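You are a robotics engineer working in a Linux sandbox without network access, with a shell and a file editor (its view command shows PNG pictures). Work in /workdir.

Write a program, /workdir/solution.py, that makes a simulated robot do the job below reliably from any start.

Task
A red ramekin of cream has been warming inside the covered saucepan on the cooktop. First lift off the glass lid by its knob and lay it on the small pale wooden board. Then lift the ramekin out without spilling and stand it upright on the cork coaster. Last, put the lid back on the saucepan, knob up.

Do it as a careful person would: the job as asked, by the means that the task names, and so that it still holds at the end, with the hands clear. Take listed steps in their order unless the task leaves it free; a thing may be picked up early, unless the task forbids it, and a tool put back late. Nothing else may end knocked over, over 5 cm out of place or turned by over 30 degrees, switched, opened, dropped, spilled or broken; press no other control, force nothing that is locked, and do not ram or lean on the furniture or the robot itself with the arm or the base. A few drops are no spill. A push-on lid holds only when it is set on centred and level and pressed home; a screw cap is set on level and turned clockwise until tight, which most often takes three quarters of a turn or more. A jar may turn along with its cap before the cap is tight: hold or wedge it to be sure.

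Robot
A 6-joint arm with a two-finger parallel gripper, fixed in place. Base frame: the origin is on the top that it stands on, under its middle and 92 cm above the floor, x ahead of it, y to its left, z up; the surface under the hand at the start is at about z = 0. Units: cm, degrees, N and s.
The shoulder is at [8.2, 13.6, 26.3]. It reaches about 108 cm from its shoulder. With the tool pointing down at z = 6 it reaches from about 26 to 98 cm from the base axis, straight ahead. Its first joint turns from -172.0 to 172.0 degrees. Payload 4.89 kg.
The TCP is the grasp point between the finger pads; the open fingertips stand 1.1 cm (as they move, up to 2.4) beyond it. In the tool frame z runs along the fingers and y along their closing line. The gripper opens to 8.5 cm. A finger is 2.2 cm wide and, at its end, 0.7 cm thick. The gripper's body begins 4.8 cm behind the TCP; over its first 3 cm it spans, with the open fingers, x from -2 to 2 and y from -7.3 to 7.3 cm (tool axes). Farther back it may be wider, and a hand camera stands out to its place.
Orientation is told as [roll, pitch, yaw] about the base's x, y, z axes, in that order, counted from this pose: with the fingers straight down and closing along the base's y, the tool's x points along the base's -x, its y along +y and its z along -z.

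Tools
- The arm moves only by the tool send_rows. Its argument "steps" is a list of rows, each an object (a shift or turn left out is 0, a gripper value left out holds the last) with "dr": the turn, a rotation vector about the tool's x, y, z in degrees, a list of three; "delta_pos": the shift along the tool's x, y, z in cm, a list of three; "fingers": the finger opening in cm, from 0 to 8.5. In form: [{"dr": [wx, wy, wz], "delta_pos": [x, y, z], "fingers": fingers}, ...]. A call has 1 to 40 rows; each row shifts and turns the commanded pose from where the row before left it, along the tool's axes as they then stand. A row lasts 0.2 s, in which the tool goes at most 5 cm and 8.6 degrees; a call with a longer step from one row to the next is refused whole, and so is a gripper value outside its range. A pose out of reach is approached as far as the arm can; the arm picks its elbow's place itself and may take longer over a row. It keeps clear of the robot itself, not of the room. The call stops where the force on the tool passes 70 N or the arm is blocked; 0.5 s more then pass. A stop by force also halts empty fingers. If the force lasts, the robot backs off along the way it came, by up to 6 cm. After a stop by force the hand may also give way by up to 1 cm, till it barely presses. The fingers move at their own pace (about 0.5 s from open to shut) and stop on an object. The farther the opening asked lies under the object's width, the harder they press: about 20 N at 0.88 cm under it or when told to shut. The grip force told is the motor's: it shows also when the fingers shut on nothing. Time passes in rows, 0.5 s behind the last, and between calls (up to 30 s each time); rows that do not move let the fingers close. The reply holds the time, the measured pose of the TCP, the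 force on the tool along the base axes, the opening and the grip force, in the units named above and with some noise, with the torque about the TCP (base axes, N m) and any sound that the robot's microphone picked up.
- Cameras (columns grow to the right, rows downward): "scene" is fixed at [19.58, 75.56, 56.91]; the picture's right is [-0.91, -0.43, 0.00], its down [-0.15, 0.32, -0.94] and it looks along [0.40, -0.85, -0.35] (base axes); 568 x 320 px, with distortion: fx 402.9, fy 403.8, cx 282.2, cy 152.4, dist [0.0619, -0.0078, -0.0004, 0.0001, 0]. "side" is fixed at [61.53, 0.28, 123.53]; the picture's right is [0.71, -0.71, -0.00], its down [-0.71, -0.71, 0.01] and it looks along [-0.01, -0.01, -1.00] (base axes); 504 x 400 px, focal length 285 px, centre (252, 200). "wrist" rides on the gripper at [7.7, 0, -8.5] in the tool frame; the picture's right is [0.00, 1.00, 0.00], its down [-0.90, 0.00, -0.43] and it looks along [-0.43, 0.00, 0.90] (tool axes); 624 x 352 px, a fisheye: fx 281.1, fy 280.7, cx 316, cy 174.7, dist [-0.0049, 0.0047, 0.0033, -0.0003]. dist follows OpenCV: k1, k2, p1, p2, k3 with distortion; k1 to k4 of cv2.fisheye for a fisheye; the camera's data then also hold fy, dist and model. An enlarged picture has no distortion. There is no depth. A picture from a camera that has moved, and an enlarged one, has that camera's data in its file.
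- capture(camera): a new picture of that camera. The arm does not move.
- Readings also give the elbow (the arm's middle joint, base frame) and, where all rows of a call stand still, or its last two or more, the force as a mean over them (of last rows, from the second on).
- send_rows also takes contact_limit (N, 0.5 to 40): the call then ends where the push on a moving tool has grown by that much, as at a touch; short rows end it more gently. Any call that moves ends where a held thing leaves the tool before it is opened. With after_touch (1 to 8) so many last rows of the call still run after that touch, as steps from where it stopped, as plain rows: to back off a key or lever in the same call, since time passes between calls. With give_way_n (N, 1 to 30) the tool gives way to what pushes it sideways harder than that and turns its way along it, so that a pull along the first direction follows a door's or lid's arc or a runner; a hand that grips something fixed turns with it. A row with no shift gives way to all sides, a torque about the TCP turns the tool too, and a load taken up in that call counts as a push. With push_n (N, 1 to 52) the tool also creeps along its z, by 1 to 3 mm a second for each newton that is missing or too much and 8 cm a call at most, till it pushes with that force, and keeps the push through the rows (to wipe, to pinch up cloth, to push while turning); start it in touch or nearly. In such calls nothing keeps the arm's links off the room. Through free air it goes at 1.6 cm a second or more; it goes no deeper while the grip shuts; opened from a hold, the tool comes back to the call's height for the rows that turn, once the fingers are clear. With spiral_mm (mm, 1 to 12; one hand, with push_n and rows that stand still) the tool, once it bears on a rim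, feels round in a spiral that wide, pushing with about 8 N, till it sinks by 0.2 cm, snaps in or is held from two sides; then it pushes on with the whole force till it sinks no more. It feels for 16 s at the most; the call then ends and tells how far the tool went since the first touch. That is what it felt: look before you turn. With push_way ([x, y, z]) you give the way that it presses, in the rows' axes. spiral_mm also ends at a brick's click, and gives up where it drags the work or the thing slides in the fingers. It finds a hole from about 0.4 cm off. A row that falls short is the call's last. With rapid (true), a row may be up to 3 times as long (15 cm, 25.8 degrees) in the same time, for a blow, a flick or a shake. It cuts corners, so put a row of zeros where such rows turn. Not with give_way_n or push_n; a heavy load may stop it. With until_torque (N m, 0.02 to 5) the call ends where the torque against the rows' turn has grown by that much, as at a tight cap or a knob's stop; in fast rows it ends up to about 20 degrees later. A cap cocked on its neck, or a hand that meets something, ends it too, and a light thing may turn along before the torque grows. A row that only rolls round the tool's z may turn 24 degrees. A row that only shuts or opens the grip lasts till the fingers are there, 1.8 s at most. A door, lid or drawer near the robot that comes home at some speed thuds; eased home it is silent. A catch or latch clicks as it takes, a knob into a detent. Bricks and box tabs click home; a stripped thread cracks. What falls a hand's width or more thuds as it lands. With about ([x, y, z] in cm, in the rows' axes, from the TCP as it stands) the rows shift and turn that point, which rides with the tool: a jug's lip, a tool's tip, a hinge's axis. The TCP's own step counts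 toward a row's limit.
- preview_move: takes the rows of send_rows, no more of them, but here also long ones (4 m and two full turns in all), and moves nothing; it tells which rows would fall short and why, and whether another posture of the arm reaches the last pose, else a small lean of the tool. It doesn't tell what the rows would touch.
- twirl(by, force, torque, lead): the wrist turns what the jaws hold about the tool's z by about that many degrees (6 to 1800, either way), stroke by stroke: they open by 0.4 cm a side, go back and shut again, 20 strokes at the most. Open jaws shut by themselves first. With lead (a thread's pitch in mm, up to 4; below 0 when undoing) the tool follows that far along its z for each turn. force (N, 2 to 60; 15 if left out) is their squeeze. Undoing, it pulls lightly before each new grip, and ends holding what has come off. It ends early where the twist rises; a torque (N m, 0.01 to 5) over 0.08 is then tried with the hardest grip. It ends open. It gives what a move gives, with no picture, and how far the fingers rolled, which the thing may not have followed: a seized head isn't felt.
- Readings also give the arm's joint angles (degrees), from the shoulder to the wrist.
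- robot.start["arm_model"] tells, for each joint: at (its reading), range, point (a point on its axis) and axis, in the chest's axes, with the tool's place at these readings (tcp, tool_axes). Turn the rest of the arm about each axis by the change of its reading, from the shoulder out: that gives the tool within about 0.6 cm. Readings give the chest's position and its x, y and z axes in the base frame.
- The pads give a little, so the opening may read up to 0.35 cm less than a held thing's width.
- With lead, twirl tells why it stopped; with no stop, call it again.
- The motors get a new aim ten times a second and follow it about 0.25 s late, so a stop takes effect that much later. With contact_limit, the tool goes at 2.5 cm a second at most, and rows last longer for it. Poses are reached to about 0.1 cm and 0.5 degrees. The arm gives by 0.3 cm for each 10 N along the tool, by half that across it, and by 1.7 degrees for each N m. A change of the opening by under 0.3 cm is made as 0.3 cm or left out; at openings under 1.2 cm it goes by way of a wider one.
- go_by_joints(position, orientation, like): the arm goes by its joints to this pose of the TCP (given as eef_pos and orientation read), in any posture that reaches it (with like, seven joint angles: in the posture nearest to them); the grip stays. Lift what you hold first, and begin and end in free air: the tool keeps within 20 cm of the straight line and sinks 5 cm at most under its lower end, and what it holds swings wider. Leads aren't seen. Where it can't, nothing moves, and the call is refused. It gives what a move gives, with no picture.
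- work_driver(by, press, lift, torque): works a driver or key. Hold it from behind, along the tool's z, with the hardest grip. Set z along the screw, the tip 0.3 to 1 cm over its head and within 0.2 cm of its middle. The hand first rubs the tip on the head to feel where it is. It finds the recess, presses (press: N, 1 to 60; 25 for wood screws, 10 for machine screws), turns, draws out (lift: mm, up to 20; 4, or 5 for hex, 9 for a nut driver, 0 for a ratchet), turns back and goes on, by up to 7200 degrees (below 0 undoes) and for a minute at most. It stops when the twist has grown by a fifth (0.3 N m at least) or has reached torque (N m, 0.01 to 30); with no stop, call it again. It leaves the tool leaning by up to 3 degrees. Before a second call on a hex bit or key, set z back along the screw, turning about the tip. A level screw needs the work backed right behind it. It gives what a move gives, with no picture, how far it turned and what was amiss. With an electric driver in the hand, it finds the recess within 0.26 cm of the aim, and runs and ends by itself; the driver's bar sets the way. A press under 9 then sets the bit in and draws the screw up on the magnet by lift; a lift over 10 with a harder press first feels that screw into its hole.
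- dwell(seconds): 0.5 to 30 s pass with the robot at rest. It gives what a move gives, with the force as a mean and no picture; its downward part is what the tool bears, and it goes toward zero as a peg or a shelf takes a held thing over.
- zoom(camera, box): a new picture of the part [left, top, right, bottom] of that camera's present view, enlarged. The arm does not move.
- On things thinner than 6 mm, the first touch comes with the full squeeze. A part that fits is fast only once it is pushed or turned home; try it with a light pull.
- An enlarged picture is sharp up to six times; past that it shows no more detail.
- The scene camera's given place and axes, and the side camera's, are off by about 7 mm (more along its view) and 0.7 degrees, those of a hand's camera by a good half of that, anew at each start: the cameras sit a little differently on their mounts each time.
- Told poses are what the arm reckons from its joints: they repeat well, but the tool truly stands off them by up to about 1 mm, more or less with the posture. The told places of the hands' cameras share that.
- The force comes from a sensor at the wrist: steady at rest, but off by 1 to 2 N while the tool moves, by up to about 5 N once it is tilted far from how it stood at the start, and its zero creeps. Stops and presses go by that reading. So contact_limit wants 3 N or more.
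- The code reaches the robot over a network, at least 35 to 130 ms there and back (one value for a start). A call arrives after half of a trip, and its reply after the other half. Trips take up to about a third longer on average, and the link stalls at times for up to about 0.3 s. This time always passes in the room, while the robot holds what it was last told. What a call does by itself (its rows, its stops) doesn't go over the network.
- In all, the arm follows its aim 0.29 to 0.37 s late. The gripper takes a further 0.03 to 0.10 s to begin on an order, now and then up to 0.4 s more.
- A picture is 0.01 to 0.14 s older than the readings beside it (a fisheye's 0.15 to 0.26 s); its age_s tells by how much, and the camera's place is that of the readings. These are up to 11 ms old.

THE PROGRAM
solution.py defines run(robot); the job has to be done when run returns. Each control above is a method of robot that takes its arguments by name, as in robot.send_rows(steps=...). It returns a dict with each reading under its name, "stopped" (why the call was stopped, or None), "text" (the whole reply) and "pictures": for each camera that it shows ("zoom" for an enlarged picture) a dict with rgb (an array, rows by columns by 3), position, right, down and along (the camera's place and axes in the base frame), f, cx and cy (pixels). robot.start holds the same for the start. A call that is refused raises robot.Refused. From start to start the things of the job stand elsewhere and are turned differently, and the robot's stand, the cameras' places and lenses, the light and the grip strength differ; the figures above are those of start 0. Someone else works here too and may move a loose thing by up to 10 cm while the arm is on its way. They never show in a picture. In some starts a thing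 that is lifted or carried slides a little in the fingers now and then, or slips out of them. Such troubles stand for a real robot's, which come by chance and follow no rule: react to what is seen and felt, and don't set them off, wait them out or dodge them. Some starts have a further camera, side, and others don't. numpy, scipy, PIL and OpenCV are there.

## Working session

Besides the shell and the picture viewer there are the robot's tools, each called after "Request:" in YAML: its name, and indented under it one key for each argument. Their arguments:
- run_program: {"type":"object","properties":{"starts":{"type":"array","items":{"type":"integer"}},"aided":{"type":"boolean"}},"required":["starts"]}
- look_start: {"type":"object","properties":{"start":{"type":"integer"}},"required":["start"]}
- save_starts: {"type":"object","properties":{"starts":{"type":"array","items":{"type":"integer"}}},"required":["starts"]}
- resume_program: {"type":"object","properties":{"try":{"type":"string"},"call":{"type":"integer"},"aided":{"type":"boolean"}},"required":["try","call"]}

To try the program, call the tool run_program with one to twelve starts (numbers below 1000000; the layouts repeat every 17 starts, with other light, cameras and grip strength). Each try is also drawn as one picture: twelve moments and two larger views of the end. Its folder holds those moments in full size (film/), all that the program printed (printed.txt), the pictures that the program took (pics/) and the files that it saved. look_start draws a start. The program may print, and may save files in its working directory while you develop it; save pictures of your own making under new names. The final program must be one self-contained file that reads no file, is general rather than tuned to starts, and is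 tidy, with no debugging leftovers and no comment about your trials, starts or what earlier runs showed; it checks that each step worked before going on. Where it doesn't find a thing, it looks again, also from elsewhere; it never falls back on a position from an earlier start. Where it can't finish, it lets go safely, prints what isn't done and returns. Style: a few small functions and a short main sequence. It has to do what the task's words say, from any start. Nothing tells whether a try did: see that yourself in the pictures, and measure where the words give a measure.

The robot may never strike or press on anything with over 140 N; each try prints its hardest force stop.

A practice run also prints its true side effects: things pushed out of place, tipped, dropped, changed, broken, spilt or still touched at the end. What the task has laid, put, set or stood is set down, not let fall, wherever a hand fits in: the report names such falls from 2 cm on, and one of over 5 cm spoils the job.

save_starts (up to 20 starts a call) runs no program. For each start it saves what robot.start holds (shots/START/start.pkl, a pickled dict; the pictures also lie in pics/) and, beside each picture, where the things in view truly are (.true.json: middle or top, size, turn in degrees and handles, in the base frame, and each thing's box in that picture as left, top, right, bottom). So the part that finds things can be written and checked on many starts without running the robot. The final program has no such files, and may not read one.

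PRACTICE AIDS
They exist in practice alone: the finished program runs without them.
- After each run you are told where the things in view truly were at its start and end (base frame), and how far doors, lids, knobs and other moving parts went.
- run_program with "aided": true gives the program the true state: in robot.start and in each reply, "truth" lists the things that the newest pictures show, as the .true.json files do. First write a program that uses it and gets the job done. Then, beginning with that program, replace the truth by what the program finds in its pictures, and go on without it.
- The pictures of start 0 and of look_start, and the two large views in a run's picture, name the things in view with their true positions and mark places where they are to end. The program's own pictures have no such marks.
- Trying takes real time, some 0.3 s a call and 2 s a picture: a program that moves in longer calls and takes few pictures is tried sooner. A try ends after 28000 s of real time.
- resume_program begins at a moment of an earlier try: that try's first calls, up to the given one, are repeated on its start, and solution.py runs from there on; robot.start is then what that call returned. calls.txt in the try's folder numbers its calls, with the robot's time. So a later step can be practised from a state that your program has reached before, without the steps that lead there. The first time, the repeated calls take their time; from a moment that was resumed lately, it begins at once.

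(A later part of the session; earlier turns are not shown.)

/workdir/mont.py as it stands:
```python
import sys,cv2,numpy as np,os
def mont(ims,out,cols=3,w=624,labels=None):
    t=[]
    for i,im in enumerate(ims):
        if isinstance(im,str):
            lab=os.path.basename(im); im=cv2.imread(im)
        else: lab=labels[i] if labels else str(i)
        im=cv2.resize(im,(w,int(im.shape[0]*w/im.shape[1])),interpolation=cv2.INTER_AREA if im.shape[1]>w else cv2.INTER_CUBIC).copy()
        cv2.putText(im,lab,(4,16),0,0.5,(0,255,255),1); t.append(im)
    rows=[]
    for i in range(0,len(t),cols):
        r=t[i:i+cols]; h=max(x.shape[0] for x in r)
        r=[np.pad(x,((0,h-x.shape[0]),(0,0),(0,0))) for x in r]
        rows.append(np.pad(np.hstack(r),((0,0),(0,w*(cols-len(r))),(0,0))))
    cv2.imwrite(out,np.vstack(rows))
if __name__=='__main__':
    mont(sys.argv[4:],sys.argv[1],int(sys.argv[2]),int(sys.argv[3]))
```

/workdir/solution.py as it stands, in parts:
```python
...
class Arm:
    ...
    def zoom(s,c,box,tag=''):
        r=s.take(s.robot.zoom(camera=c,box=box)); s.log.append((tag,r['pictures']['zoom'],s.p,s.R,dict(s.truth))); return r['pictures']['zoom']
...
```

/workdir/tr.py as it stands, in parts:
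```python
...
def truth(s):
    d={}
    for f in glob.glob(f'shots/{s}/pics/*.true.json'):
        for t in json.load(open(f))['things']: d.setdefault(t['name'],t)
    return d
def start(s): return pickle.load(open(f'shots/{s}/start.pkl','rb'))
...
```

View /workdir/a.png

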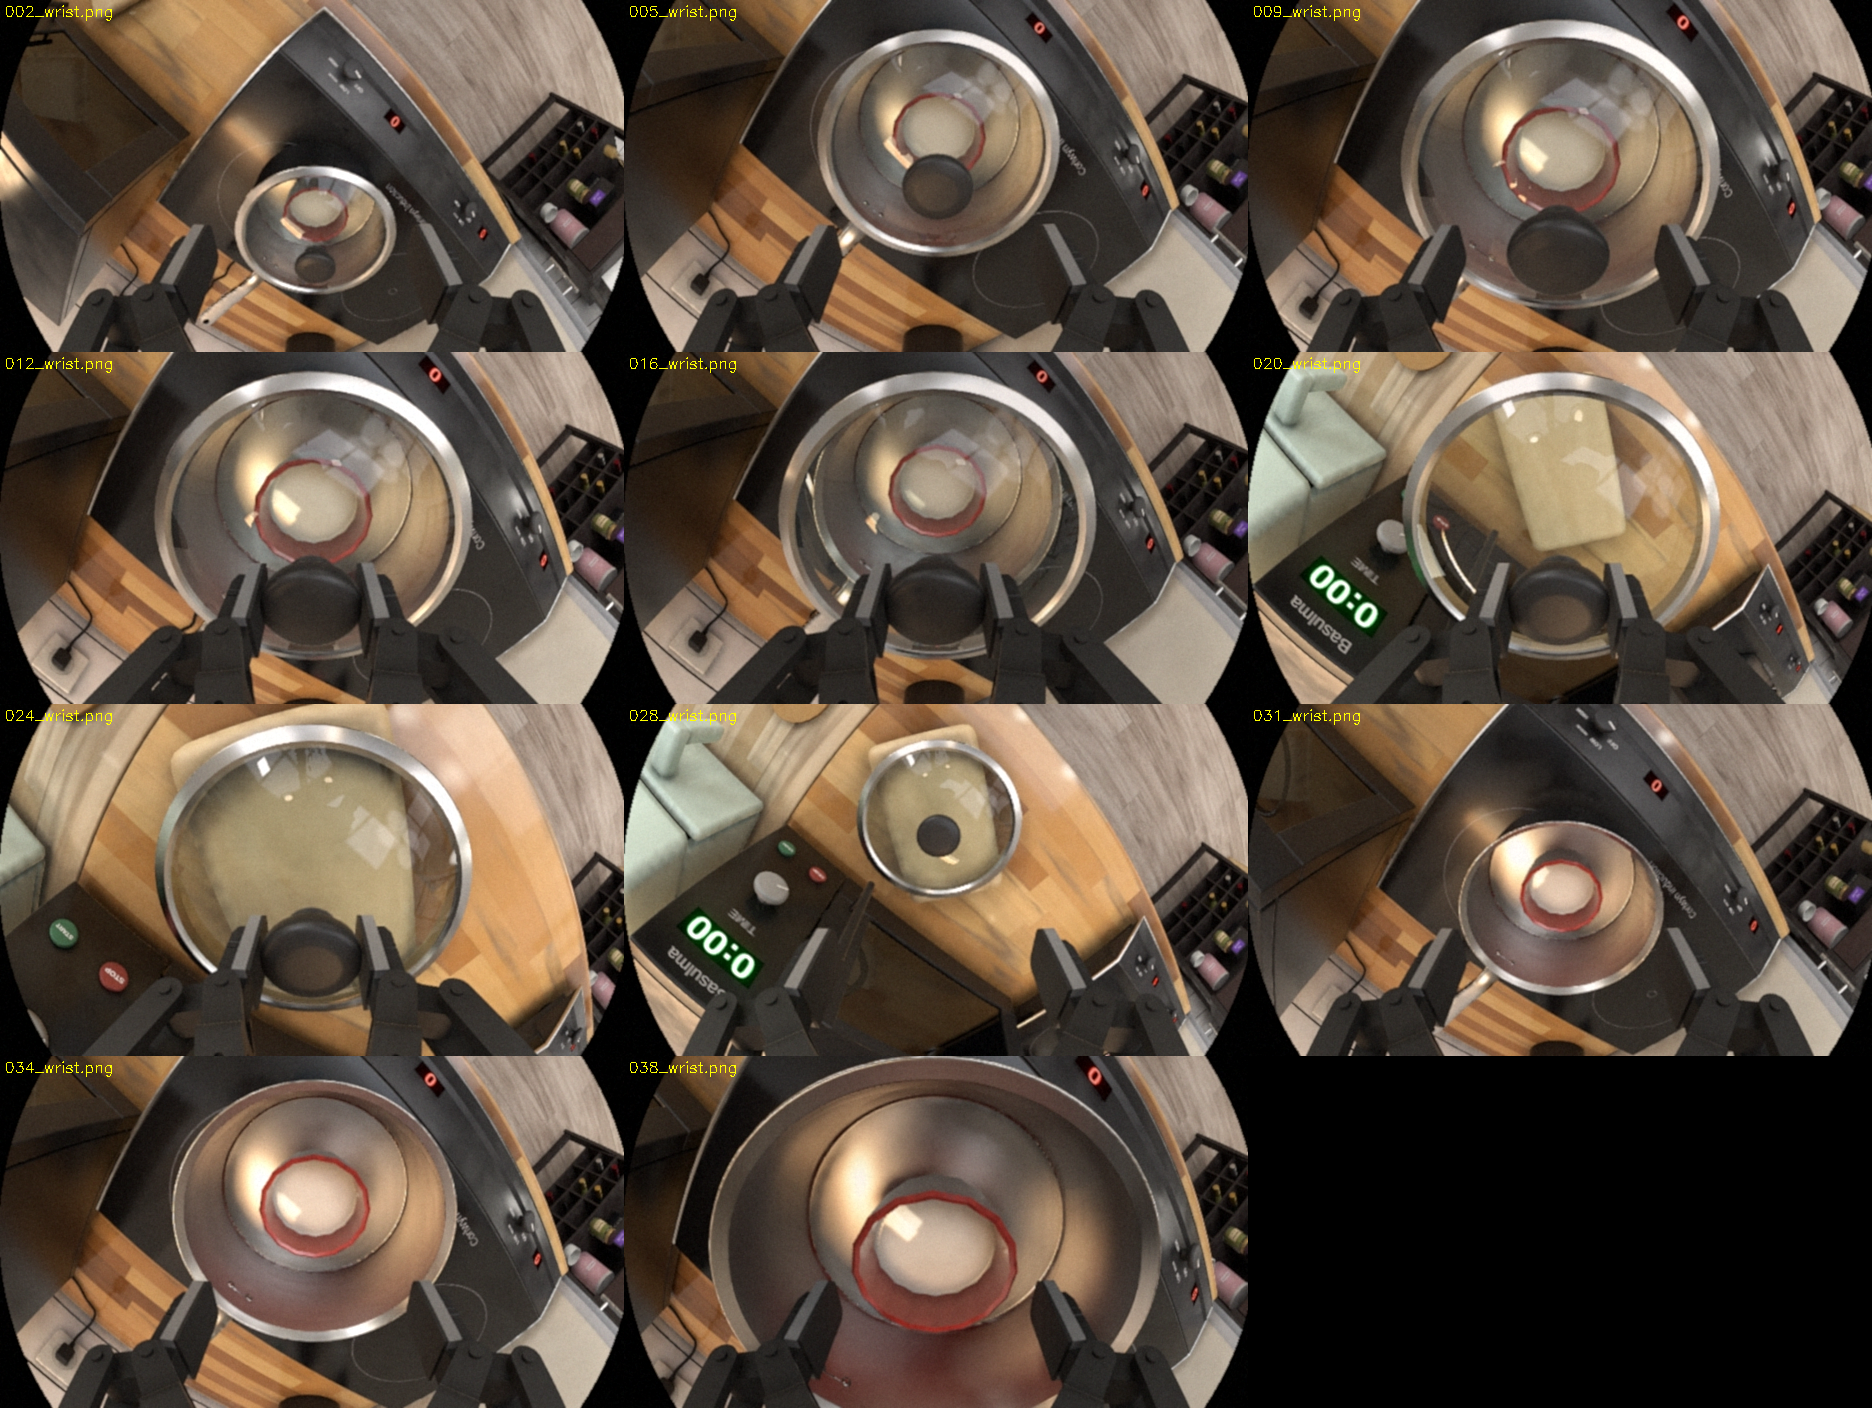

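View /workdir/b.png

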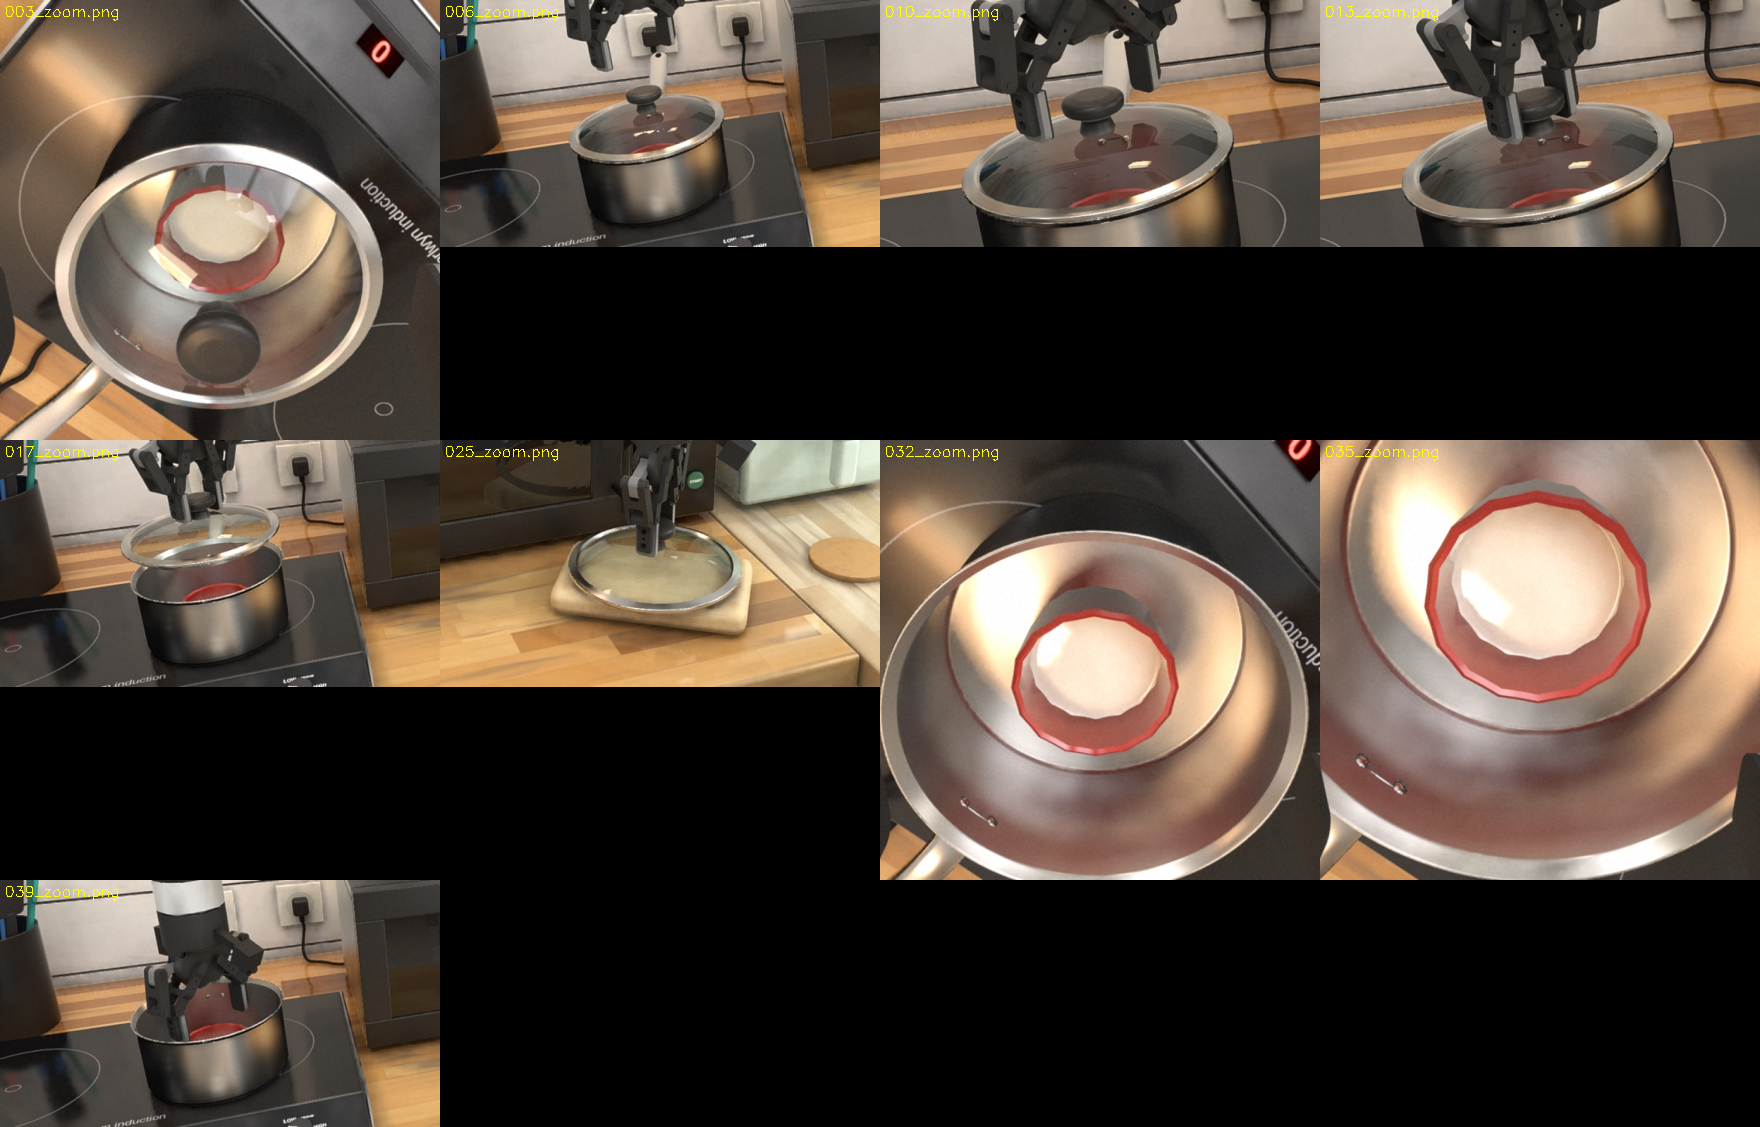

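```bash
cd /workdir; cat > aided1.py <<'E'
import numpy as np, cv2, pickle
from scipy.spatial.transform import Rotation as Rot
R0=np.diag([-1.,1,-1])
def rot(v): return Rot.from_rotvec(v,degrees=True).as_matrix()
def pose_of(r): return np.array(r['eef_pos'],float), Rot.from_euler('xyz',r['orientation'],degrees=True).as_matrix()@R0
def att(yaw,lean=0): return rot([0,0,yaw])@rot([0,-lean,0])@R0
NAMES=['saucepan lid','wooden trivet','ramekin','cork coaster','saucepan']
class Arm:
    def __init__(s,robot):
        s.robot=robot; s.r=robot.start; s.log=[]; s.truth={}; s.held=None; s.take(robot.start)
    def T(s,n): return np.array(s.truth[n]['centre'])
    def take(s,r):
        if 'eef_pos' in r: s.r=r; s.p,s.R=pose_of(r)
        for t in r.get('truth',[]) or []:
            n=t['name']
            if n in NAMES and n in s.truth and n!=s.held and np.linalg.norm(np.subtract(t['centre'],s.truth[n]['centre']))>0.25:
                print('   !!',n,s.truth[n]['centre'],'->',t['centre'],t['yaw'],t['tilt'],'t',r['time_s'],'tcp',s.p)
            s.truth[n]=t
        return r
    def move(s,p,R=None,step=3.,turn=6.,**kw):
        R=s.R if R is None else R; p=np.array(p,float)
        w=Rot.from_matrix(s.R.T@R).as_rotvec(degrees=True)
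        n=int(max(1,np.ceil(np.linalg.norm(p-s.p)/step*1.5),np.ceil(np.linalg.norm(w)/turn*1.5)))
        u=np.linspace(0,1,n+1); f=np.diff(u*u*(3-2*u)); Rc=s.R; rows=[]
        for k in f:
            rows.append({'delta_pos':(Rc.T@(p-s.p)*k).tolist(),'dr':(w*k).tolist()}); Rc=Rc@rot(w*k)
        for i in range(0,n,40):
            r=s.take(s.robot.send_rows(steps=rows[i:i+40],**kw))
            if r['stopped']: break
        h=''
        if s.held: h='inhand %s tilt %s'%((s.R.T@(s.T(s.held)-s.p)).round(1),s.truth[s.held]['tilt'])
        extra=[l for l in r['text'].split('\n') if 'sound' in l or 'heard' in l]
        print('mv',p.round(1),'err',(s.p-p).round(2),'F',r['ft_force'],'w',r['gripper_width'],'elb',r['joint angles'][3],h,r['stopped'] or '',extra or '')
        return r
    def grip(s,w):
        r=s.take(s.robot.send_rows(steps=[{'fingers':w}])); print('grip',r['gripper_width'],r['grasp_force'],r['ft_force'],r['wrist_torque']); return r
    def cap(s,tag,c='wrist'):
        r=s.take(s.robot.capture(camera=c)); s.log.append((tag,r['pictures'][c],s.p,s.R,dict(s.truth),s.r['gripper_width'])); return r['pictures'][c]
    def zoom_at(s,tag,P,half):
        c=s.robot.start['pictures']['scene']; d=P-c['position']; z=d@c['along']; x=c['cx']+c['f']*(d@c['right'])/z; y=c['cy']+c['f']*(d@c['down'])/z; h=half*c['f']/z
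        try:
            r=s.take(s.robot.zoom(camera='scene',box=[int(max(0,x-h)),int(max(0,y-h)),int(min(568,x+h)),int(min(320,y+h))])); s.log.append((tag,r['pictures']['zoom'],s.p,s.R,dict(s.truth),0))
        except Exception as e: print(e)
    def save(s): pickle.dump(s.log,open('log.pkl','wb'))
def polar(p):
    d=p[:2]-[6,0]; r=np.hypot(*d); return r,np.degrees(np.arctan2(d[1],d[0]))-np.degrees(np.arcsin(13.3/r))
def at(p,z,back=0):
    h=np.radians(polar(p)[1]); return np.array([p[0]-back*np.cos(h),p[1]-back*np.sin(h),z])
def job(a):
    a.move([46,0,38],att(-20)); a.cap('survey')
    L='saucepan lid'; M='ramekin'
    k=a.T(L); r,h=polar(k); lean=np.clip(r-85.5,0,12)
    a.move(at(k,33,14),att(h,lean)); a.cap('lid_far'); k=a.T(L)
    for t in (-90,0,90,0):
        a.move(at(k,26,3),att(h,lean)@rot([0,0,t]),turn=8.5); a.cap('cal%d'%t); k=a.T(L)
    a.move(at(k,22.5)); a.cap('lid_near'); k=a.T(L)
    a.move(at(k,20.1),step=1,contact_limit=5); a.grip(0); a.held=L; a.cap('lid_grip')
    a.move(at(k,23),step=1); a.cap('lid_lift')
    a.move(at(k,33,14)); b=a.T('wooden trivet')
    a.move(at(b,33),att(-45,lean)); a.cap('board_high'); b=a.T('wooden trivet')
    def free(b):
        d=a.T('microwave door') if 'microwave door' in a.truth else a.T('saucepan')*0+[70.9,-11.4,0]
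        v=np.array([1,-1,0])/2**.5; gap=(d-b)@v-1
        return b-v*np.clip(11-gap,0,3)
    a.move(at(free(b),18)); a.cap('board_mid'); b=a.T('wooden trivet')
    a.move(at(free(b),11)); a.cap('board_low'); b=a.T('wooden trivet')
    a.move(at(free(b),7.5),step=0.5,contact_limit=4); a.grip(7); a.held=None
    a.move(at(a.p,17)); a.cap('lid_laid'); a.move(at(a.p,33)); a.grip(8.5); a.cap('lid_laid_high')
    k=a.T(M); r,h=polar(k); lean=np.clip(r-85.5,0,12)
    a.move(at(k,33,14),att(h,lean)); a.cap('ram_far'); k=a.T(M)
    st=360/14; y0=a.truth[M]['yaw']; yaw=h+(y0-h+st/2)%st-st/2
    a.move(at(k,21,1),att(yaw,lean)); a.cap('ram_high'); k=a.T(M)
    a.move(at(k,13.5)); a.cap('ram_near'); k=a.T(M)
    a.move(at(k,12.6),step=1)
    a.move(at(k,9.7),step=0.5,contact_limit=4); a.cap('ram_around'); a.zoom_at('z_pan',at(k,16),14); a.grip(0); a.held=M; a.cap('ram_grip')
    a.move(at(k,12),step=1); print(a.robot.dwell(seconds=0.5)['mean force'])
    a.move(at(k,21,1),step=2); a.cap('ram_lift')
    a.move(at(k,31,14)); c=a.T('cork coaster')
    a.move(at(c,31),att(-45,lean)); a.cap('coaster_high'); c=a.T('cork coaster')
    a.move(at(c,18)); a.cap('coaster_mid'); c=a.T('cork coaster')
    a.move(at(c,7),step=1.5,contact_limit=5); a.cap('coaster_low'); c=a.T('cork coaster'); a.zoom_at('z_coaster',at(c,10),14)
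    a.move(at(c,3),step=0.4,contact_limit=3); a.grip(8.5); a.held=None
    a.move(at(a.p,8),step=1); a.move(at(a.p,15)); a.cap('ram_stood'); a.move(at(a.p,33)); a.cap('ram_stood_high')
    p=a.T('saucepan')+[-5.9,5.9,0]; r,h=polar(p); lean=np.clip(r-85.5,0,12)
    k=a.T(L); a.move(at(k,33),att(-45,lean)); a.cap('lid2_high'); k=a.T(L)
    a.move(at(k,14)); a.cap('lid2_near'); k=a.T(L)
    a.move(at(k,k[2]+2.4),step=1,contact_limit=5); a.grip(0); a.held=L; a.cap('lid2_grip')
    a.move(at(k,12),step=1); a.move(at(k,33))
    a.move(at(p,33,14),att(h,lean)); a.cap('pan_far')
    a.move(at(p,28,4)); a.cap('pan_mid')
    y=np.radians(a.truth['saucepan']['yaw']); p=a.T('saucepan')-8.33*np.array([np.cos(y),np.sin(y),0])
    o=a.T(L)-a.p; o[2]=0
    a.move(at(p-o,23.5)); a.cap('pan_near')
    a.move(at(p-o,19),step=0.4,contact_limit=4); a.grip(7); a.held=None
    a.move(at(a.p,25,1)); a.cap('lid_back'); a.move(at(a.p,33,14)); a.cap('end')
    for n in NAMES: print(n,a.truth[n]['centre'],a.truth[n]['tilt'])
def run(robot):
    a=Arm(robot)
    try: job(a)
    finally: a.save()
E
cp aided1.py solution.py
```

```text
(no output)
```

Request:
run_program:
  starts: [6,14,5]
  aided: true

```text
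start 6: the program ran to its end; ended at 127 s after 85 calls; force stops 0; side effects: none; picture: runs/003_start6/film.png
truly, at the start (base frame, cm): saucepan lid middle [98.1, 13.7, 17.7], turned -45.0 degrees; wooden trivet middle [72.4, -3.5, 1.5], turned -122.0 degrees; ramekin middle [98.0, 13.7, 8.8], turned -45.0 degrees; cork coaster middle [33.4, -21.1, 0.4], turned 123.0 degrees; saucepan middle [103.9, 7.8, 11.1], turned -45.0 degrees; air fryer temperature dial middle [58.7, -52.5, 27.9], turned to 0.0 degrees (shut 0.0, open 180.0); air fryer time dial middle [52.6, -58.6, 27.9], turned to 0.0 degrees (shut 0.0, open 180.0); air fryer middle [56.6, -56.5, 14.9], turned -135.0 degrees; microwave time dial middle [60.8, -32.6, 14.0], turned to 0.0 degrees (shut 0.0, open 240.0); air fryer basket middle [51.9, -51.8, 6.7], slid to 0.0 (shut 0.0, open 19.0); microwave start button middle [59.8, -35.0, 6.0], slid to -0.0 (shut 0.0, open 0.3); cereal bowl middle [82.2, -51.2, 45.8], turned -124.0 degrees; microwave stop button middle [63.2, -31.6, 6.0], slid to -0.0 (shut 0.0, open 0.3); wine glass middle [45.6, -70.3, 13.1], turned -45.0 degrees; wine glass middle [38.6, -74.6, 13.1], turned -45.0 degrees; microwave middle [85.5, -33.1, 13.0], turned -135.0 degrees
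truly, at the end (base frame, cm): saucepan lid middle [98.0, 13.7, 17.7], turned -45.0 degrees; wooden trivet middle [72.4, -3.5, 1.5], turned -122.0 degrees; ramekin middle [33.5, -21.1, 2.9], turned -96.0 degrees; cork coaster middle [33.4, -21.1, 0.4], turned 123.0 degrees; saucepan middle [103.9, 7.8, 11.1], turned -45.0 degrees; right cooktop dial middle [80.8, 18.3, 5.5], turned to 0.0 degrees (shut 0.0, open 150.0); microwave door middle [77.9, -18.5, 13.7], turned to 0.0 degrees (shut 0.0, open 95.0); cooktop middle [105.9, 21.4, 3.1], turned -135.0 degrees; left cooktop dial middle [101.3, 38.8, 5.5], turned to 0.0 degrees (shut 0.0, open 150.0)
truly, parts that move: air fryer temperature dial turns from 0 (shut) to 180 (open) degrees: 0 at the start, 0 to 0 on the way, 0 at the end; air fryer time dial turns from 0 (shut) to 180 (open) degrees: 0 at the start, 0 to 0 on the way, 0 at the end; microwave time dial turns from 0 (shut) to 240 (open) degrees: 0 at the start, 0 to 0 on the way, 0 at the end; air fryer basket slides from 0 (shut) to 190 (open) mm: 0 at the start, 0 to 0 on the way, 0 at the end; microwave start button slides from 0 (shut) to 3 (open) mm: -0 at the start, -0 to -0 on the way, -0 at the end; microwave stop button slides from 0 (shut) to 3 (open) mm: -0 at the start, -0 to -0 on the way, -0 at the end; microwave door turns from 0 (shut) to 95 (open) degrees: 0 at the start, 0 to 0 on the way, 0 at the end; right cooktop dial turns from 0 (shut) to 150 (open) degrees: 0 at the start, 0 to 0 on the way, 0 at the end
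.1 0.9] tilt 0  
mv [84.  13.6 31. ] err [ 0.03  0.06 -0.07] F [0.8, 0.6, -2.0] w 7.92 elb 60.6 inhand [ 0.  -0.   0.9] tilt 0  
mv [ 33.4 -21.1  31. ] err [ 0.07 -0.11 -0.16] F [1.4, 0.2, -1.5] w 7.92 elb 132.5 inhand [0.1 0.  0.9] tilt 0  
mv [ 33.4 -21.1  18. ] err [ 0.01 -0.03  0.06] F [1.4, 0.8, -0.8] w 7.92 elb 147.0 inhand [ 0.1 -0.1  1. ] tilt 1  
mv [ 33.4 -21.1   7. ] err [-0.04  0.05 -0.08] F [1.3, 0.2, -1.5] w 7.92 elb 154.0 inhand [ 0.1 -0.   0.9] tilt 1  
mv [ 33.4 -21.1   3. ] err [0.07 0.06 0.91] F [0.7, 0.5, -1.4] w 7.92 elb 154.3 inhand [ 0.1 -0.   0.9] tilt 0 stopped in row 13: the force on the tool changed by as much as was asked; the commanded pose now lies on the row's line, as far along as the tool got 
grip 8.5 0.0 [0.9, 0.5, 0.3] [-0.07, 0.15, -0.03]
mv [ 33.5 -21.    8. ] err [-0.01 -0.01 -0.05] F [0.5, 0.7, 0.1] w 8.5 elb 153.6   
mv [ 33.5 -21.   15. ] err [-0.01  0.02  0.08] F [1.1, 0.0, 0.0] w 8.5 elb 149.6   
mv [ 33.4 -21.   33. ] err [-0.05 -0.05 -0.09] F [1.1, 0.0, -0.8] w 8.5 elb 130.1   
mv [72.4 -3.5 33. ] err [ 0.05 -0.02  0.03] F [0.3, 0.2, 0.3] w 8.5 elb 84.2   
mv [72.4 -3.5 14. ] err [0.01 0.01 0.05] F [0.9, 0.3, 0.3] w 8.5 elb 97.3   
mv [72.4 -3.5  8.3] err [0.03 0.   0.  ] F [0.7, 0.3, 0.5] w 8.5 elb 98.9   
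grip 4.06 23.3 [1.4, 1.5, 6.8] [-0.26, 0.58, -0.1]
mv [72.4 -3.5 12. ] err [-0.04  0.07 -0.33] F [0.7, 0.5, -3.4] w 4.06 elb 98.3 inhand [ 0.3 -0.   2.7] tilt 0  
mv [72.4 -3.5 33. ] err [-0.05 -0.05 -0.02] F [1.0, 0.6, -3.5] w 4.06 elb 84.4 inhand [0.3 0.1 2.7] tilt 0  
mv [84.  13.6 33. ] err [0.01 0.04 0.01] F [0.3, 0.2, -2.7] w 4.06 elb 58.5 inhand [0.4 0.  2.7] tilt 0  
mv [94.  13.7 28. ] err [-0.02 -0.05  0.08] F [0.6, 0.2, -2.7] w 4.06 elb 30.5 inhand [0.3 0.1 2.7] tilt 0  
mv [98.  13.6 23.5] err [ 0.06  0.01 -0.05] F [1.1, 0.4, -2.9] w 4.06 elb 8.8 inhand [ 0.3 -0.   2.6] tilt 0  
mv [98.  13.6 19. ] err [-0.03  0.05  1.4 ] F [0.9, 0.4, -2.2] w 4.06 elb 17.7 inhand [0.3 0.  2.7] tilt 0 stopped in row 13: the force on the tool changed by as much as was asked; the commanded pose now lies on the row's line, as far along as the tool got 
grip 7.1 0.1 [0.4, 0.7, 0.2] [-0.09, 0.06, -0.02]
mv [97.  13.7 25. ] err [ 0.05 -0.04 -0.01] F [0.9, 0.6, 0.5] w 7.1 elb 17.1   
mv [83.  13.6 33. ] err [-0.07  0.03 -0.01] F [0.9, 0.2, 0.0] w 7.1 elb 61.4   
saucepan lid [98.0, 13.7, 17.7] 0
wooden trivet [72.4, -3.5, 1.5] 0
ramekin [33.5, -21.1, 2.9] 0
cork coaster [33.4, -21.1, 0.4] 0
saucepan [103.9, 7.8, 11.1] 0

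start 14: the program ran to its end; ended at 122 s after 85 calls; force stops 0; side effects: none; picture: runs/003_start14/film.png
truly, at the start (base frame, cm): saucepan lid middle [91.0, 20.8, 17.7], turned -45.0 degrees; wooden trivet middle [60.5, 0.7, 1.5], turned 125.0 degrees; ramekin middle [91.0, 20.8, 8.8], turned -45.0 degrees; cork coaster middle [52.1, -17.7, 0.4], turned -60.0 degrees; saucepan middle [96.9, 14.9, 11.1], turned -45.0 degrees; microwave time dial middle [53.7, -25.6, 14.0], turned to 0.0 degrees (shut 0.0, open 240.0); microwave door middle [70.9, -11.4, 13.7], turned to 0.0 degrees (shut 0.0, open 95.0); microwave stop button middle [56.1, -24.5, 6.0], slid to -0.0 (shut 0.0, open 0.3); microwave start button middle [52.7, -27.9, 6.0], slid to -0.0 (shut 0.0, open 0.3); air fryer temperature dial middle [51.6, -45.5, 27.9], turned to 0.0 degrees (shut 0.0, open 180.0); air fryer time dial middle [45.5, -51.6, 27.9], turned to 0.0 degrees (shut 0.0, open 180.0); microwave middle [78.4, -26.1, 13.0], turned -135.0 degrees; air fryer basket middle [44.8, -44.7, 6.7], slid to 0.0 (shut 0.0, open 19.0); air fryer middle [49.5, -49.5, 14.9], turned -135.0 degrees
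truly, at the end (base frame, cm): saucepan lid middle [91.0, 20.8, 17.7], turned -42.0 degrees; wooden trivet middle [60.5, 0.7, 1.5], turned 125.0 degrees; ramekin middle [52.1, -17.6, 2.9], turned -96.0 degrees; cork coaster middle [52.0, -17.7, 0.4], turned -60.0 degrees; saucepan middle [96.9, 14.9, 11.1], turned -45.0 degrees; right cooktop dial middle [73.7, 25.3, 5.5], turned to 0.0 degrees (shut 0.0, open 150.0); microwave door middle [70.9, -11.4, 13.7], turned to 0.0 degrees (shut 0.0, open 95.0); cooktop middle [98.8, 28.5, 3.1], turned -135.0 degrees; left cooktop dial middle [94.2, 45.8, 5.5], turned to 0.0 degrees (shut 0.0, open 150.0)
truly, parts that move: microwave time dial turns from 0 (shut) to 240 (open) degrees: 0 at the start, 0 to 0 on the way, 0 at the end; microwave door turns from 0 (shut) to 95 (open) degrees: 0 at the start, 0 to 0 on the way, 0 at the end; microwave stop button slides from 0 (shut) to 3 (open) mm: -0 at the start, -0 to -0 on the way, -0 at the end; microwave start button slides from 0 (shut) to 3 (open) mm: -0 at the start, -0 to -0 on the way, -0 at the end; air fryer temperature dial turns from 0 (shut) to 180 (open) degrees: 0 at the start, 0 to 0 on the way, 0 at the end; air fryer time dial turns from 0 (shut) to 180 (open) degrees: 0 at the start, 0 to 0 on the way, 0 at the end; air fryer basket slides from 0 (shut) to 190 (open) mm: 0 at the start, 0 to 0 on the way, 0 at the end; right cooktop dial turns from 0 (shut) to 150 (open) degrees: 0 at the start, 0 to 0 on the way, 0 at the end
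[ 0.02 -0.01 -0.01] F [0.2, 0.0, -1.5] w 7.92 elb 67.2 inhand [0.2 0.1 0.9] tilt 3  
mv [ 52.1 -17.7  31. ] err [ 0.01 -0.05 -0.14] F [-0.2, 0.1, -1.5] w 7.92 elb 110.8 inhand [0.1 0.1 0.9] tilt 3  
mv [ 52.1 -17.7  18. ] err [0.08 0.05 0.01] F [0.2, -0.2, -1.5] w 7.92 elb 121.6 inhand [0.2 0.1 0.9] tilt 3  
mv [ 52.1 -17.7   7. ] err [ 0.04 -0.01  0.04] F [-0.1, -0.4, -1.7] w 7.92 elb 126.2 inhand [0.1 0.1 0.9] tilt 3  
mv [ 52.1 -17.7   3. ] err [0.   0.   1.02] F [-0.3, 0.0, -1.5] w 7.92 elb 126.7 inhand [0.1 0.1 0.9] tilt 3 stopped in row 13: the force on the tool changed by as much as was asked; the commanded pose now lies on the row's line, as far along as the tool got 
grip 8.51 0.2 [-0.4, 0.0, 0.0] [-0.03, -0.04, 0.01]
mv [ 52.1 -17.7   8. ] err [ 0.   -0.01 -0.02] F [0.0, 0.2, -0.6] w 8.51 elb 126.1   
mv [ 52.1 -17.7  15. ] err [-0.04  0.04  0.01] F [-0.3, 0.1, -0.2] w 8.51 elb 123.5   
mv [ 52.1 -17.7  33. ] err [-0.03  0.03 -0.04] F [-0.1, -0.4, -1.0] w 8.51 elb 108.7   
mv [60.6  0.6 33. ] err [-0.06  0.03  0.09] F [-0.3, -0.5, -0.1] w 8.51 elb 100.8   
mv [60.6  0.6 14. ] err [-0.01 -0.05  0.03] F [-0.4, -0.1, 0.4] w 8.51 elb 115.4   
mv [60.6  0.6  8.3] err [-0.01 -0.05  0.03] F [0.1, 0.1, 0.1] w 8.51 elb 117.3   
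grip 4.03 44.5 [-1.9, -1.3, 7.5] [0.5, -0.1, 0.05]
mv [60.6  0.6 12. ] err [ 0.01  0.04 -0.31] F [0.0, -0.5, -3.1] w 4.03 elb 116.1 inhand [0.1 0.  2.7] tilt 0  
mv [60.6  0.6 33. ] err [-0.1   0.02 -0.01] F [0.0, 0.1, -2.9] w 4.03 elb 100.8 inhand [ 0.1 -0.   2.7] tilt 0  
mv [77.1 19.6 33. ] err [-0.   -0.01  0.03] F [0.0, -0.3, -2.9] w 4.03 elb 65.3 inhand [ 0.1 -0.1  2.6] tilt 0  
mv [87.  20.5 28. ] err [-0.04  0.05  0.06] F [-0.1, -0.2, -2.9] w 4.03 elb 42.8 inhand [ 0.2 -0.1  2.7] tilt 0  
mv [91.1 20.9 23.5] err [ 0.07 -0.05  0.01] F [-0.3, -0.1, -3.2] w 4.03 elb 31.3 inhand [ 0.2 -0.2  3.2] tilt 3  
mv [91.1 20.9 19. ] err [0.01 0.06 2.27] F [0.2, -0.1, -2.3] w 4.03 elb 34.2 inhand [ 0.2 -0.1  3.2] tilt 2 stopped in row 11: the force on the tool changed by as much as was asked; the commanded pose now lies on the row's line, as far along as the tool got 
grip 7.03 0.0 [0.1, -0.1, -0.4] [0.02, 0.01, 0.0]
mv [90.2 20.8 25. ] err [-0.08 -0.03  0.  ] F [0.1, -0.1, -0.6] w 7.03 elb 34.5   
mv [76.1 19.5 33. ] err [-0.02  0.01 -0.06] F [0.6, -0.3, -0.1] w 7.03 elb 67.6   
saucepan lid [91.0, 20.8, 17.7] 0
wooden trivet [60.5, 0.7, 1.5] 0
ramekin [52.1, -17.6, 2.9] 0
cork coaster [52.0, -17.7, 0.4] 0
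saucepan [96.9, 14.9, 11.1] 0

start 5: the program ran to its end; ended at 124 s after 85 calls; force stops 0; side effects: none; picture: runs/003_start5/film.png
truly, at the start (base frame, cm): saucepan lid middle [87.4, 24.3, 17.7], turned -45.0 degrees; wooden trivet middle [65.1, 2.1, 1.5], turned 46.0 degrees; ramekin middle [87.4, 24.3, 8.8], turned -45.0 degrees; cork coaster middle [41.7, -7.1, 0.4], turned -8.0 degrees; saucepan middle [93.3, 18.4, 11.1], turned -45.0 degrees; microwave door middle [67.3, -7.9, 13.7], turned to 0.0 degrees (shut 0.0, open 95.0); right cooktop dial middle [70.2, 28.9, 5.5], turned to 0.0 degrees (shut 0.0, open 150.0); microwave time dial middle [50.2, -22.0, 14.0], turned to 0.0 degrees (shut 0.0, open 240.0); microwave stop button middle [52.6, -21.0, 6.0], slid to -0.0 (shut 0.0, open 0.3)
truly, at the end (base frame, cm): saucepan lid middle [87.5, 24.4, 17.7], turned -45.0 degrees; wooden trivet middle [65.1, 2.1, 1.5], turned 46.0 degrees; ramekin middle [41.8, -7.2, 2.9], turned -97.0 degrees; cork coaster middle [41.7, -7.1, 0.4], turned -8.0 degrees; saucepan middle [93.3, 18.4, 11.1], turned -45.0 degrees; right cooktop dial middle [70.2, 28.9, 5.5], turned to 0.0 degrees (shut 0.0, open 150.0); microwave door middle [67.3, -7.9, 13.7], turned to 0.0 degrees (shut 0.0, open 95.0); cooktop middle [95.3, 32.0, 3.1], turned -135.0 degrees; left cooktop dial middle [90.6, 49.4, 5.5], turned to 0.0 degrees (shut 0.0, open 150.0)
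truly, parts that move: microwave door turns from 0 (shut) to 95 (open) degrees: 0 at the start, 0 to 0 on the way, 0 at the end; right cooktop dial turns from 0 (shut) to 150 (open) degrees: 0 at the start, 0 to 0 on the way, 0 at the end; microwave time dial turns from 0 (shut) to 240 (open) degrees: 0 at the start, 0 to 0 on the way, 0 at the end; microwave stop button slides from 0 (shut) to 3 (open) mm: -0 at the start, -0 to -0 on the way, -0 at the end; microwave start button slides from 0 (shut) to 3 (open) mm: -0 at the start, -0 to -0 on the way, -0 at the end; air fryer temperature dial turns from 0 (shut) to 180 (open) degrees: 0 at the start, 0 to 0 on the way, 0 at the end; left cooktop dial turns from 0 (shut) to 150 (open) degrees: 0 at the start, 0 to 0 on the way, 0 at the end; air fryer time dial turns from 0 (shut) to 180 (open) degrees: 0 at the start, 0 to 0 on the way, 0 at the end
.4 31. ] err [-0.06  0.02 -0.08] F [0.4, 0.0, -1.7] w 7.92 elb 71.2 inhand [-0.1  0.   0.9] tilt 0  
mv [41.7 -7.1 31. ] err [-0.02  0.06 -0.07] F [-0.4, 0.5, -1.8] w 7.92 elb 125.8 inhand [-0.1 -0.   0.9] tilt 0  
mv [41.7 -7.1 18. ] err [ 0.   -0.01 -0.05] F [-0.4, 0.1, -1.1] w 7.92 elb 139.3 inhand [-0.1  0.   1. ] tilt 0  
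mv [41.7 -7.1  7. ] err [ 0.02 -0.02  0.09] F [0.0, 0.2, -0.8] w 7.92 elb 145.7 inhand [-0.1 -0.   1. ] tilt 0  
mv [41.7 -7.1  3. ] err [-0.01  0.01  0.89] F [-0.3, -0.3, -0.4] w 7.92 elb 146.4 inhand [-0.2 -0.   1. ] tilt 0 stopped in row 13: the force on the tool changed by as much as was asked; the commanded pose now lies on the row's line, as far along as the tool got 
grip 8.52 0.0 [-0.2, 0.0, 0.9] [0.0, -0.03, 0.01]
mv [41.7 -7.1  8. ] err [-0.04  0.05 -0.03] F [-0.6, -0.2, 0.1] w 8.52 elb 145.5   
mv [41.7 -7.  15. ] err [-0.03  0.    0.04] F [-0.2, 0.4, 0.1] w 8.52 elb 141.7   
mv [41.6 -7.  33. ] err [ 0.03 -0.03  0.  ] F [-0.5, -0.2, -0.4] w 8.52 elb 123.3   
mv [62.8  4.3 33. ] err [0.   0.02 0.01] F [-0.5, -0.5, 0.5] w 8.52 elb 95.7   
mv [62.8  4.3 14. ] err [0.01 0.01 0.03] F [-0.3, -0.3, 0.8] w 8.52 elb 110.1   
mv [62.8  4.3  8.3] err [0.05 0.04 0.01] F [-0.4, -0.2, 0.7] w 8.52 elb 112.0   
grip 4.08 43.6 [-1.1, 0.3, 5.8] [0.41, -0.65, 0.08]
mv [62.8  4.3 12. ] err [-0.08  0.02 -0.35] F [-0.4, 0.1, -3.2] w 4.08 elb 111.2 inhand [ 0.  -0.   2.6] tilt 0  
mv [62.8  4.3 33. ] err [ 0.04 -0.09  0.06] F [-0.2, -0.2, -3.2] w 4.08 elb 95.7 inhand [ 0.  -0.   2.7] tilt 0  
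mv [73.5 22.4 33. ] err [-0.    0.08  0.05] F [-0.7, -0.4, -1.9] w 4.08 elb 68.9 inhand [ 0.  -0.   2.6] tilt 0  
mv [83.4 23.8 28. ] err [-0.01 -0.06 -0.12] F [-0.7, -0.5, -2.6] w 4.08 elb 48.7 inhand [ 0.  -0.   2.7] tilt 0  
mv [87.4 24.3 23.5] err [-0.02  0.03  0.06] F [-0.7, 0.3, -2.5] w 4.08 elb 39.3 inhand [0.  0.1 2.7] tilt 0  
mv [87.4 24.3 19. ] err [0.   0.09 1.42] F [-0.8, 0.1, -0.7] w 4.08 elb 42.6 inhand [-0.1 -0.   2.7] tilt 0 stopped in row 14: the force on the tool changed by as much as was asked; the commanded pose now lies on the row's line, as far along as the tool got 
grip 7.05 0.0 [-0.1, 0.1, 0.7] [-0.01, 0.0, 0.01]
mv [86.5 24.3 25. ] err [-0.02 -0.06  0.05] F [-0.4, -0.4, 0.1] w 7.05 elb 41.7   
mv [72.6 22.3 33. ] err [ 0.06 -0.04 -0.03] F [0.0, 0.4, -0.1] w 7.05 elb 71.0   
saucepan lid [87.5, 24.4, 17.7] 0
wooden trivet [65.1, 2.1, 1.5] 0
ramekin [41.8, -7.2, 2.9] 0
cork coaster [41.7, -7.1, 0.4] 0
saucepan [93.3, 18.4, 11.1] 0
```

```bash
cd /workdir; grep -h '!!' runs/003*/printed.txt; head -32 runs/003_start6/printed.txt | cut -c1-150; grep -h -A8 'grip 7.9' runs/003_start14/printed.txt | cut -c1-130
cat > lg.py <<'E'
import pickle,sys,cv2
from mont import mont
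def load(run): return pickle.load(open(f'runs/{run}/log.pkl','rb'))
if __name__=='__main__':
    out,cols,w,runs,tags=sys.argv[1],int(sys.argv[2]),int(sys.argv[3]),sys.argv[4].split(','),sys.argv[5].split(',')
    ims=[];labs=[]
    for r in runs:
        for e in load(r):
            if e[0] in tags or tags==['all']: ims.append(e[1]['rgb'][:,:,::-1]); labs.append(r[4:]+' '+e[0])
    mont(ims,out,cols,w,labs)
E
python3 lg.py a.png 4 468 003_start14 survey,lid_far,cal90,lid_grip,board_high,board_mid,board_low,lid_laid,ram_high,ram_near,ram_around,ram_lift,coaster_high,coaster_mid,coaster_low,ram_stood,lid2_high,pan_far,pan_mid,pan_near; python3 lg.py b.png 4 468 003_start6,003_start14 z_pan,z_coaster
```

```text
mv [46.  0. 38.] err [ 0.    0.05 -0.01] F [-0.1, -0.6, 0.0] w 8.5 elb 112.5   
mv [84.1 13.6 33. ] err [ 0.12 -0.21  0.17] F [0.2, -0.1, 0.7] w 8.5 elb 57.9   
mv [95.1 13.7 26. ] err [-0.05 -0.07  0.02] F [0.7, 0.8, 0.7] w 8.5 elb 29.1   
mv [95.1 13.7 26. ] err [0.03 0.01 0.08] F [0.3, 0.2, 0.6] w 8.5 elb 27.6   
mv [95.1 13.7 26. ] err [0.08 0.02 0.03] F [1.3, 0.3, 0.4] w 8.5 elb 27.4   
mv [95.1 13.7 26. ] err [-0.01 -0.02 -0.01] F [0.3, 0.3, 0.5] w 8.5 elb 28.3   
mv [98.1 13.7 22.5] err [-0.01 -0.01  0.02] F [0.4, 0.1, 0.9] w 8.5 elb 11.9   
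mv [98.1 13.7 20.1] err [-0.02  0.   -0.08] F [0.8, 0.2, 1.1] w 8.5 elb 17.9   
grip 4.06 23.7 [1.0, 0.9, 7.4] [-0.17, 0.19, -0.04]
mv [98.1 13.7 23. ] err [ 0.04  0.04 -0.37] F [-0.1, 0.4, -2.9] w 4.06 elb 11.6 inhand [ 0.4 -0.   2.6] tilt 0  
mv [84.1 13.6 33. ] err [ 0.05 -0.05  0.01] F [0.7, 0.4, -2.4] w 4.06 elb 58.4 inhand [0.4 0.  2.7] tilt 0  
mv [72.4 -3.5 33. ] err [-0.05 -0.04  0.03] F [0.7, 1.0, -2.8] w 4.06 elb 84.7 inhand [ 0.4 -0.   2.7] tilt 0  
mv [72.4 -3.5 18. ] err [ 0.02 -0.03 -0.01] F [0.6, 0.6, -2.5] w 4.06 elb 96.0 inhand [ 0.4 -0.   2.7] tilt 0  
mv [72.4 -3.5 11. ] err [-0.05  0.03 -0.03] F [0.8, 0.6, -2.0] w 4.06 elb 98.8 inhand [0.3 0.  2.7] tilt 0  
mv [72.4 -3.5  7.5] err [ 0.02 -0.01  1.13] F [1.0, 0.5, -1.8] w 4.06 elb 99.2 inhand [ 0.4 -0.   2.7] tilt 0 stopped in row 9: the force on the tool 
grip 7.1 0.0 [1.0, 0.9, 0.0] [-0.14, 0.16, -0.03]
mv [72.4 -3.5 17. ] err [-0.04 -0.05  0.09] F [0.8, 0.3, 0.0] w 7.1 elb 96.5   
mv [72.4 -3.6 33. ] err [ 0.02 -0.01 -0.01] F [0.8, 0.8, -0.7] w 7.1 elb 84.6   
grip 8.5 0.0 [0.8, 0.7, -0.6] [-0.11, 0.1, -0.04]
mv [84.  13.6 33. ] err [ 0.04  0.09 -0.09] F [0.6, 0.1, 0.5] w 8.5 elb 58.4   
mv [97.  13.7 21. ] err [-0.05  0.05  0.02] F [0.2, 0.1, 0.0] w 8.5 elb 24.0   
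mv [98.  13.7 13.5] err [ 0.08 -0.04 -0.01] F [0.2, -0.1, 0.7] w 8.5 elb 25.4   
mv [98.  13.7 12.6] err [-0.02  0.04  0.02] F [0.3, 0.7, 0.9] w 8.5 elb 26.6   
mv [98.  13.7  9.7] err [ 0.02 -0.06 -0.03] F [0.7, -0.2, 0.5] w 8.5 elb 28.1   
grip 7.92 23.8 [0.2, 0.5, 0.8] [-0.1, 0.06, 0.0]
mv [98.  13.7 12. ] err [-0.04  0.   -0.03] F [0.2, 0.7, -1.3] w 7.92 elb 27.3 inhand [ 0.1 -0.   0.9] tilt 0  
[0.18, 0.73, -1.29]
mv [97.  13.7 21. ] err [-0.1   0.04 -0.02] F [0.8, 0.8, -1.4] w 7.92 elb 24.4 inhand [0.1 0.1 0.9] tilt 0  
mv [84.  13.6 31. ] err [ 0.03  0.06 -0.07] F [0.8, 0.6, -2.0] w 7.92 elb 60.6 inhand [ 0.  -0.   0.9] tilt 0  
mv [ 33.4 -21.1  31. ] err [ 0.07 -0.11 -0.16] F [1.4, 0.2, -1.5] w 7.92 elb 132.5 inhand [0.1 0.  0.9] tilt 0  
mv [ 33.4 -21.1  18. ] err [ 0.01 -0.03  0.06] F [1.4, 0.8, -0.8] w 7.92 elb 147.0 inhand [ 0.1 -0.1  1. ] tilt 1  
mv [ 33.4 -21.1   7. ] err [-0.04  0.05 -0.08] F [1.3, 0.2, -1.5] w 7.92 elb 154.0 inhand [ 0.1 -0.   0.9] tilt 1  
grip 7.92 44.8 [0.0, -0.5, 2.8] [0.06, 0.05, 0.01]
mv [91.  20.8 12. ] err [ 0.03 -0.02 -0.06] F [-0.3, -0.5, -2.0] w 7.92 elb 41.6 inhand [ 0.1 -0.1  0.9] tilt 0  
[0.15, -0.56, -2.09]
mv [90.  20.7 21. ] err [-0.08 -0.06 -0.01] F [0.3, -0.1, -1.8] w 7.92 elb 39.3 inhand [ 0.1 -0.   1. ] tilt 0  
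mv [77.1 19.6 31. ] err [ 0.02 -0.01 -0.01] F [0.2, 0.0, -1.5] w 7.92 elb 67.2 inhand [0.2 0.1 0.9] tilt 3  
mv [ 52.1 -17.7  31. ] err [ 0.01 -0.05 -0.14] F [-0.2, 0.1, -1.5] w 7.92 elb 110.8 inhand [0.1 0.1 0.9] tilt 3  
mv [ 52.1 -17.7  18. ] err [0.08 0.05 0.01] F [0.2, -0.2, -1.5] w 7.92 elb 121.6 inhand [0.2 0.1 0.9] tilt 3  
mv [ 52.1 -17.7   7. ] err [ 0.04 -0.01  0.04] F [-0.1, -0.4, -1.7] w 7.92 elb 126.2 inhand [0.1 0.1 0.9] tilt 3  
mv [ 52.1 -17.7   3. ] err [0.   0.   1.02] F [-0.3, 0.0, -1.5] w 7.92 elb 126.7 inhand [0.1 0.1 0.9] tilt 3 stopped in row 13: th
```

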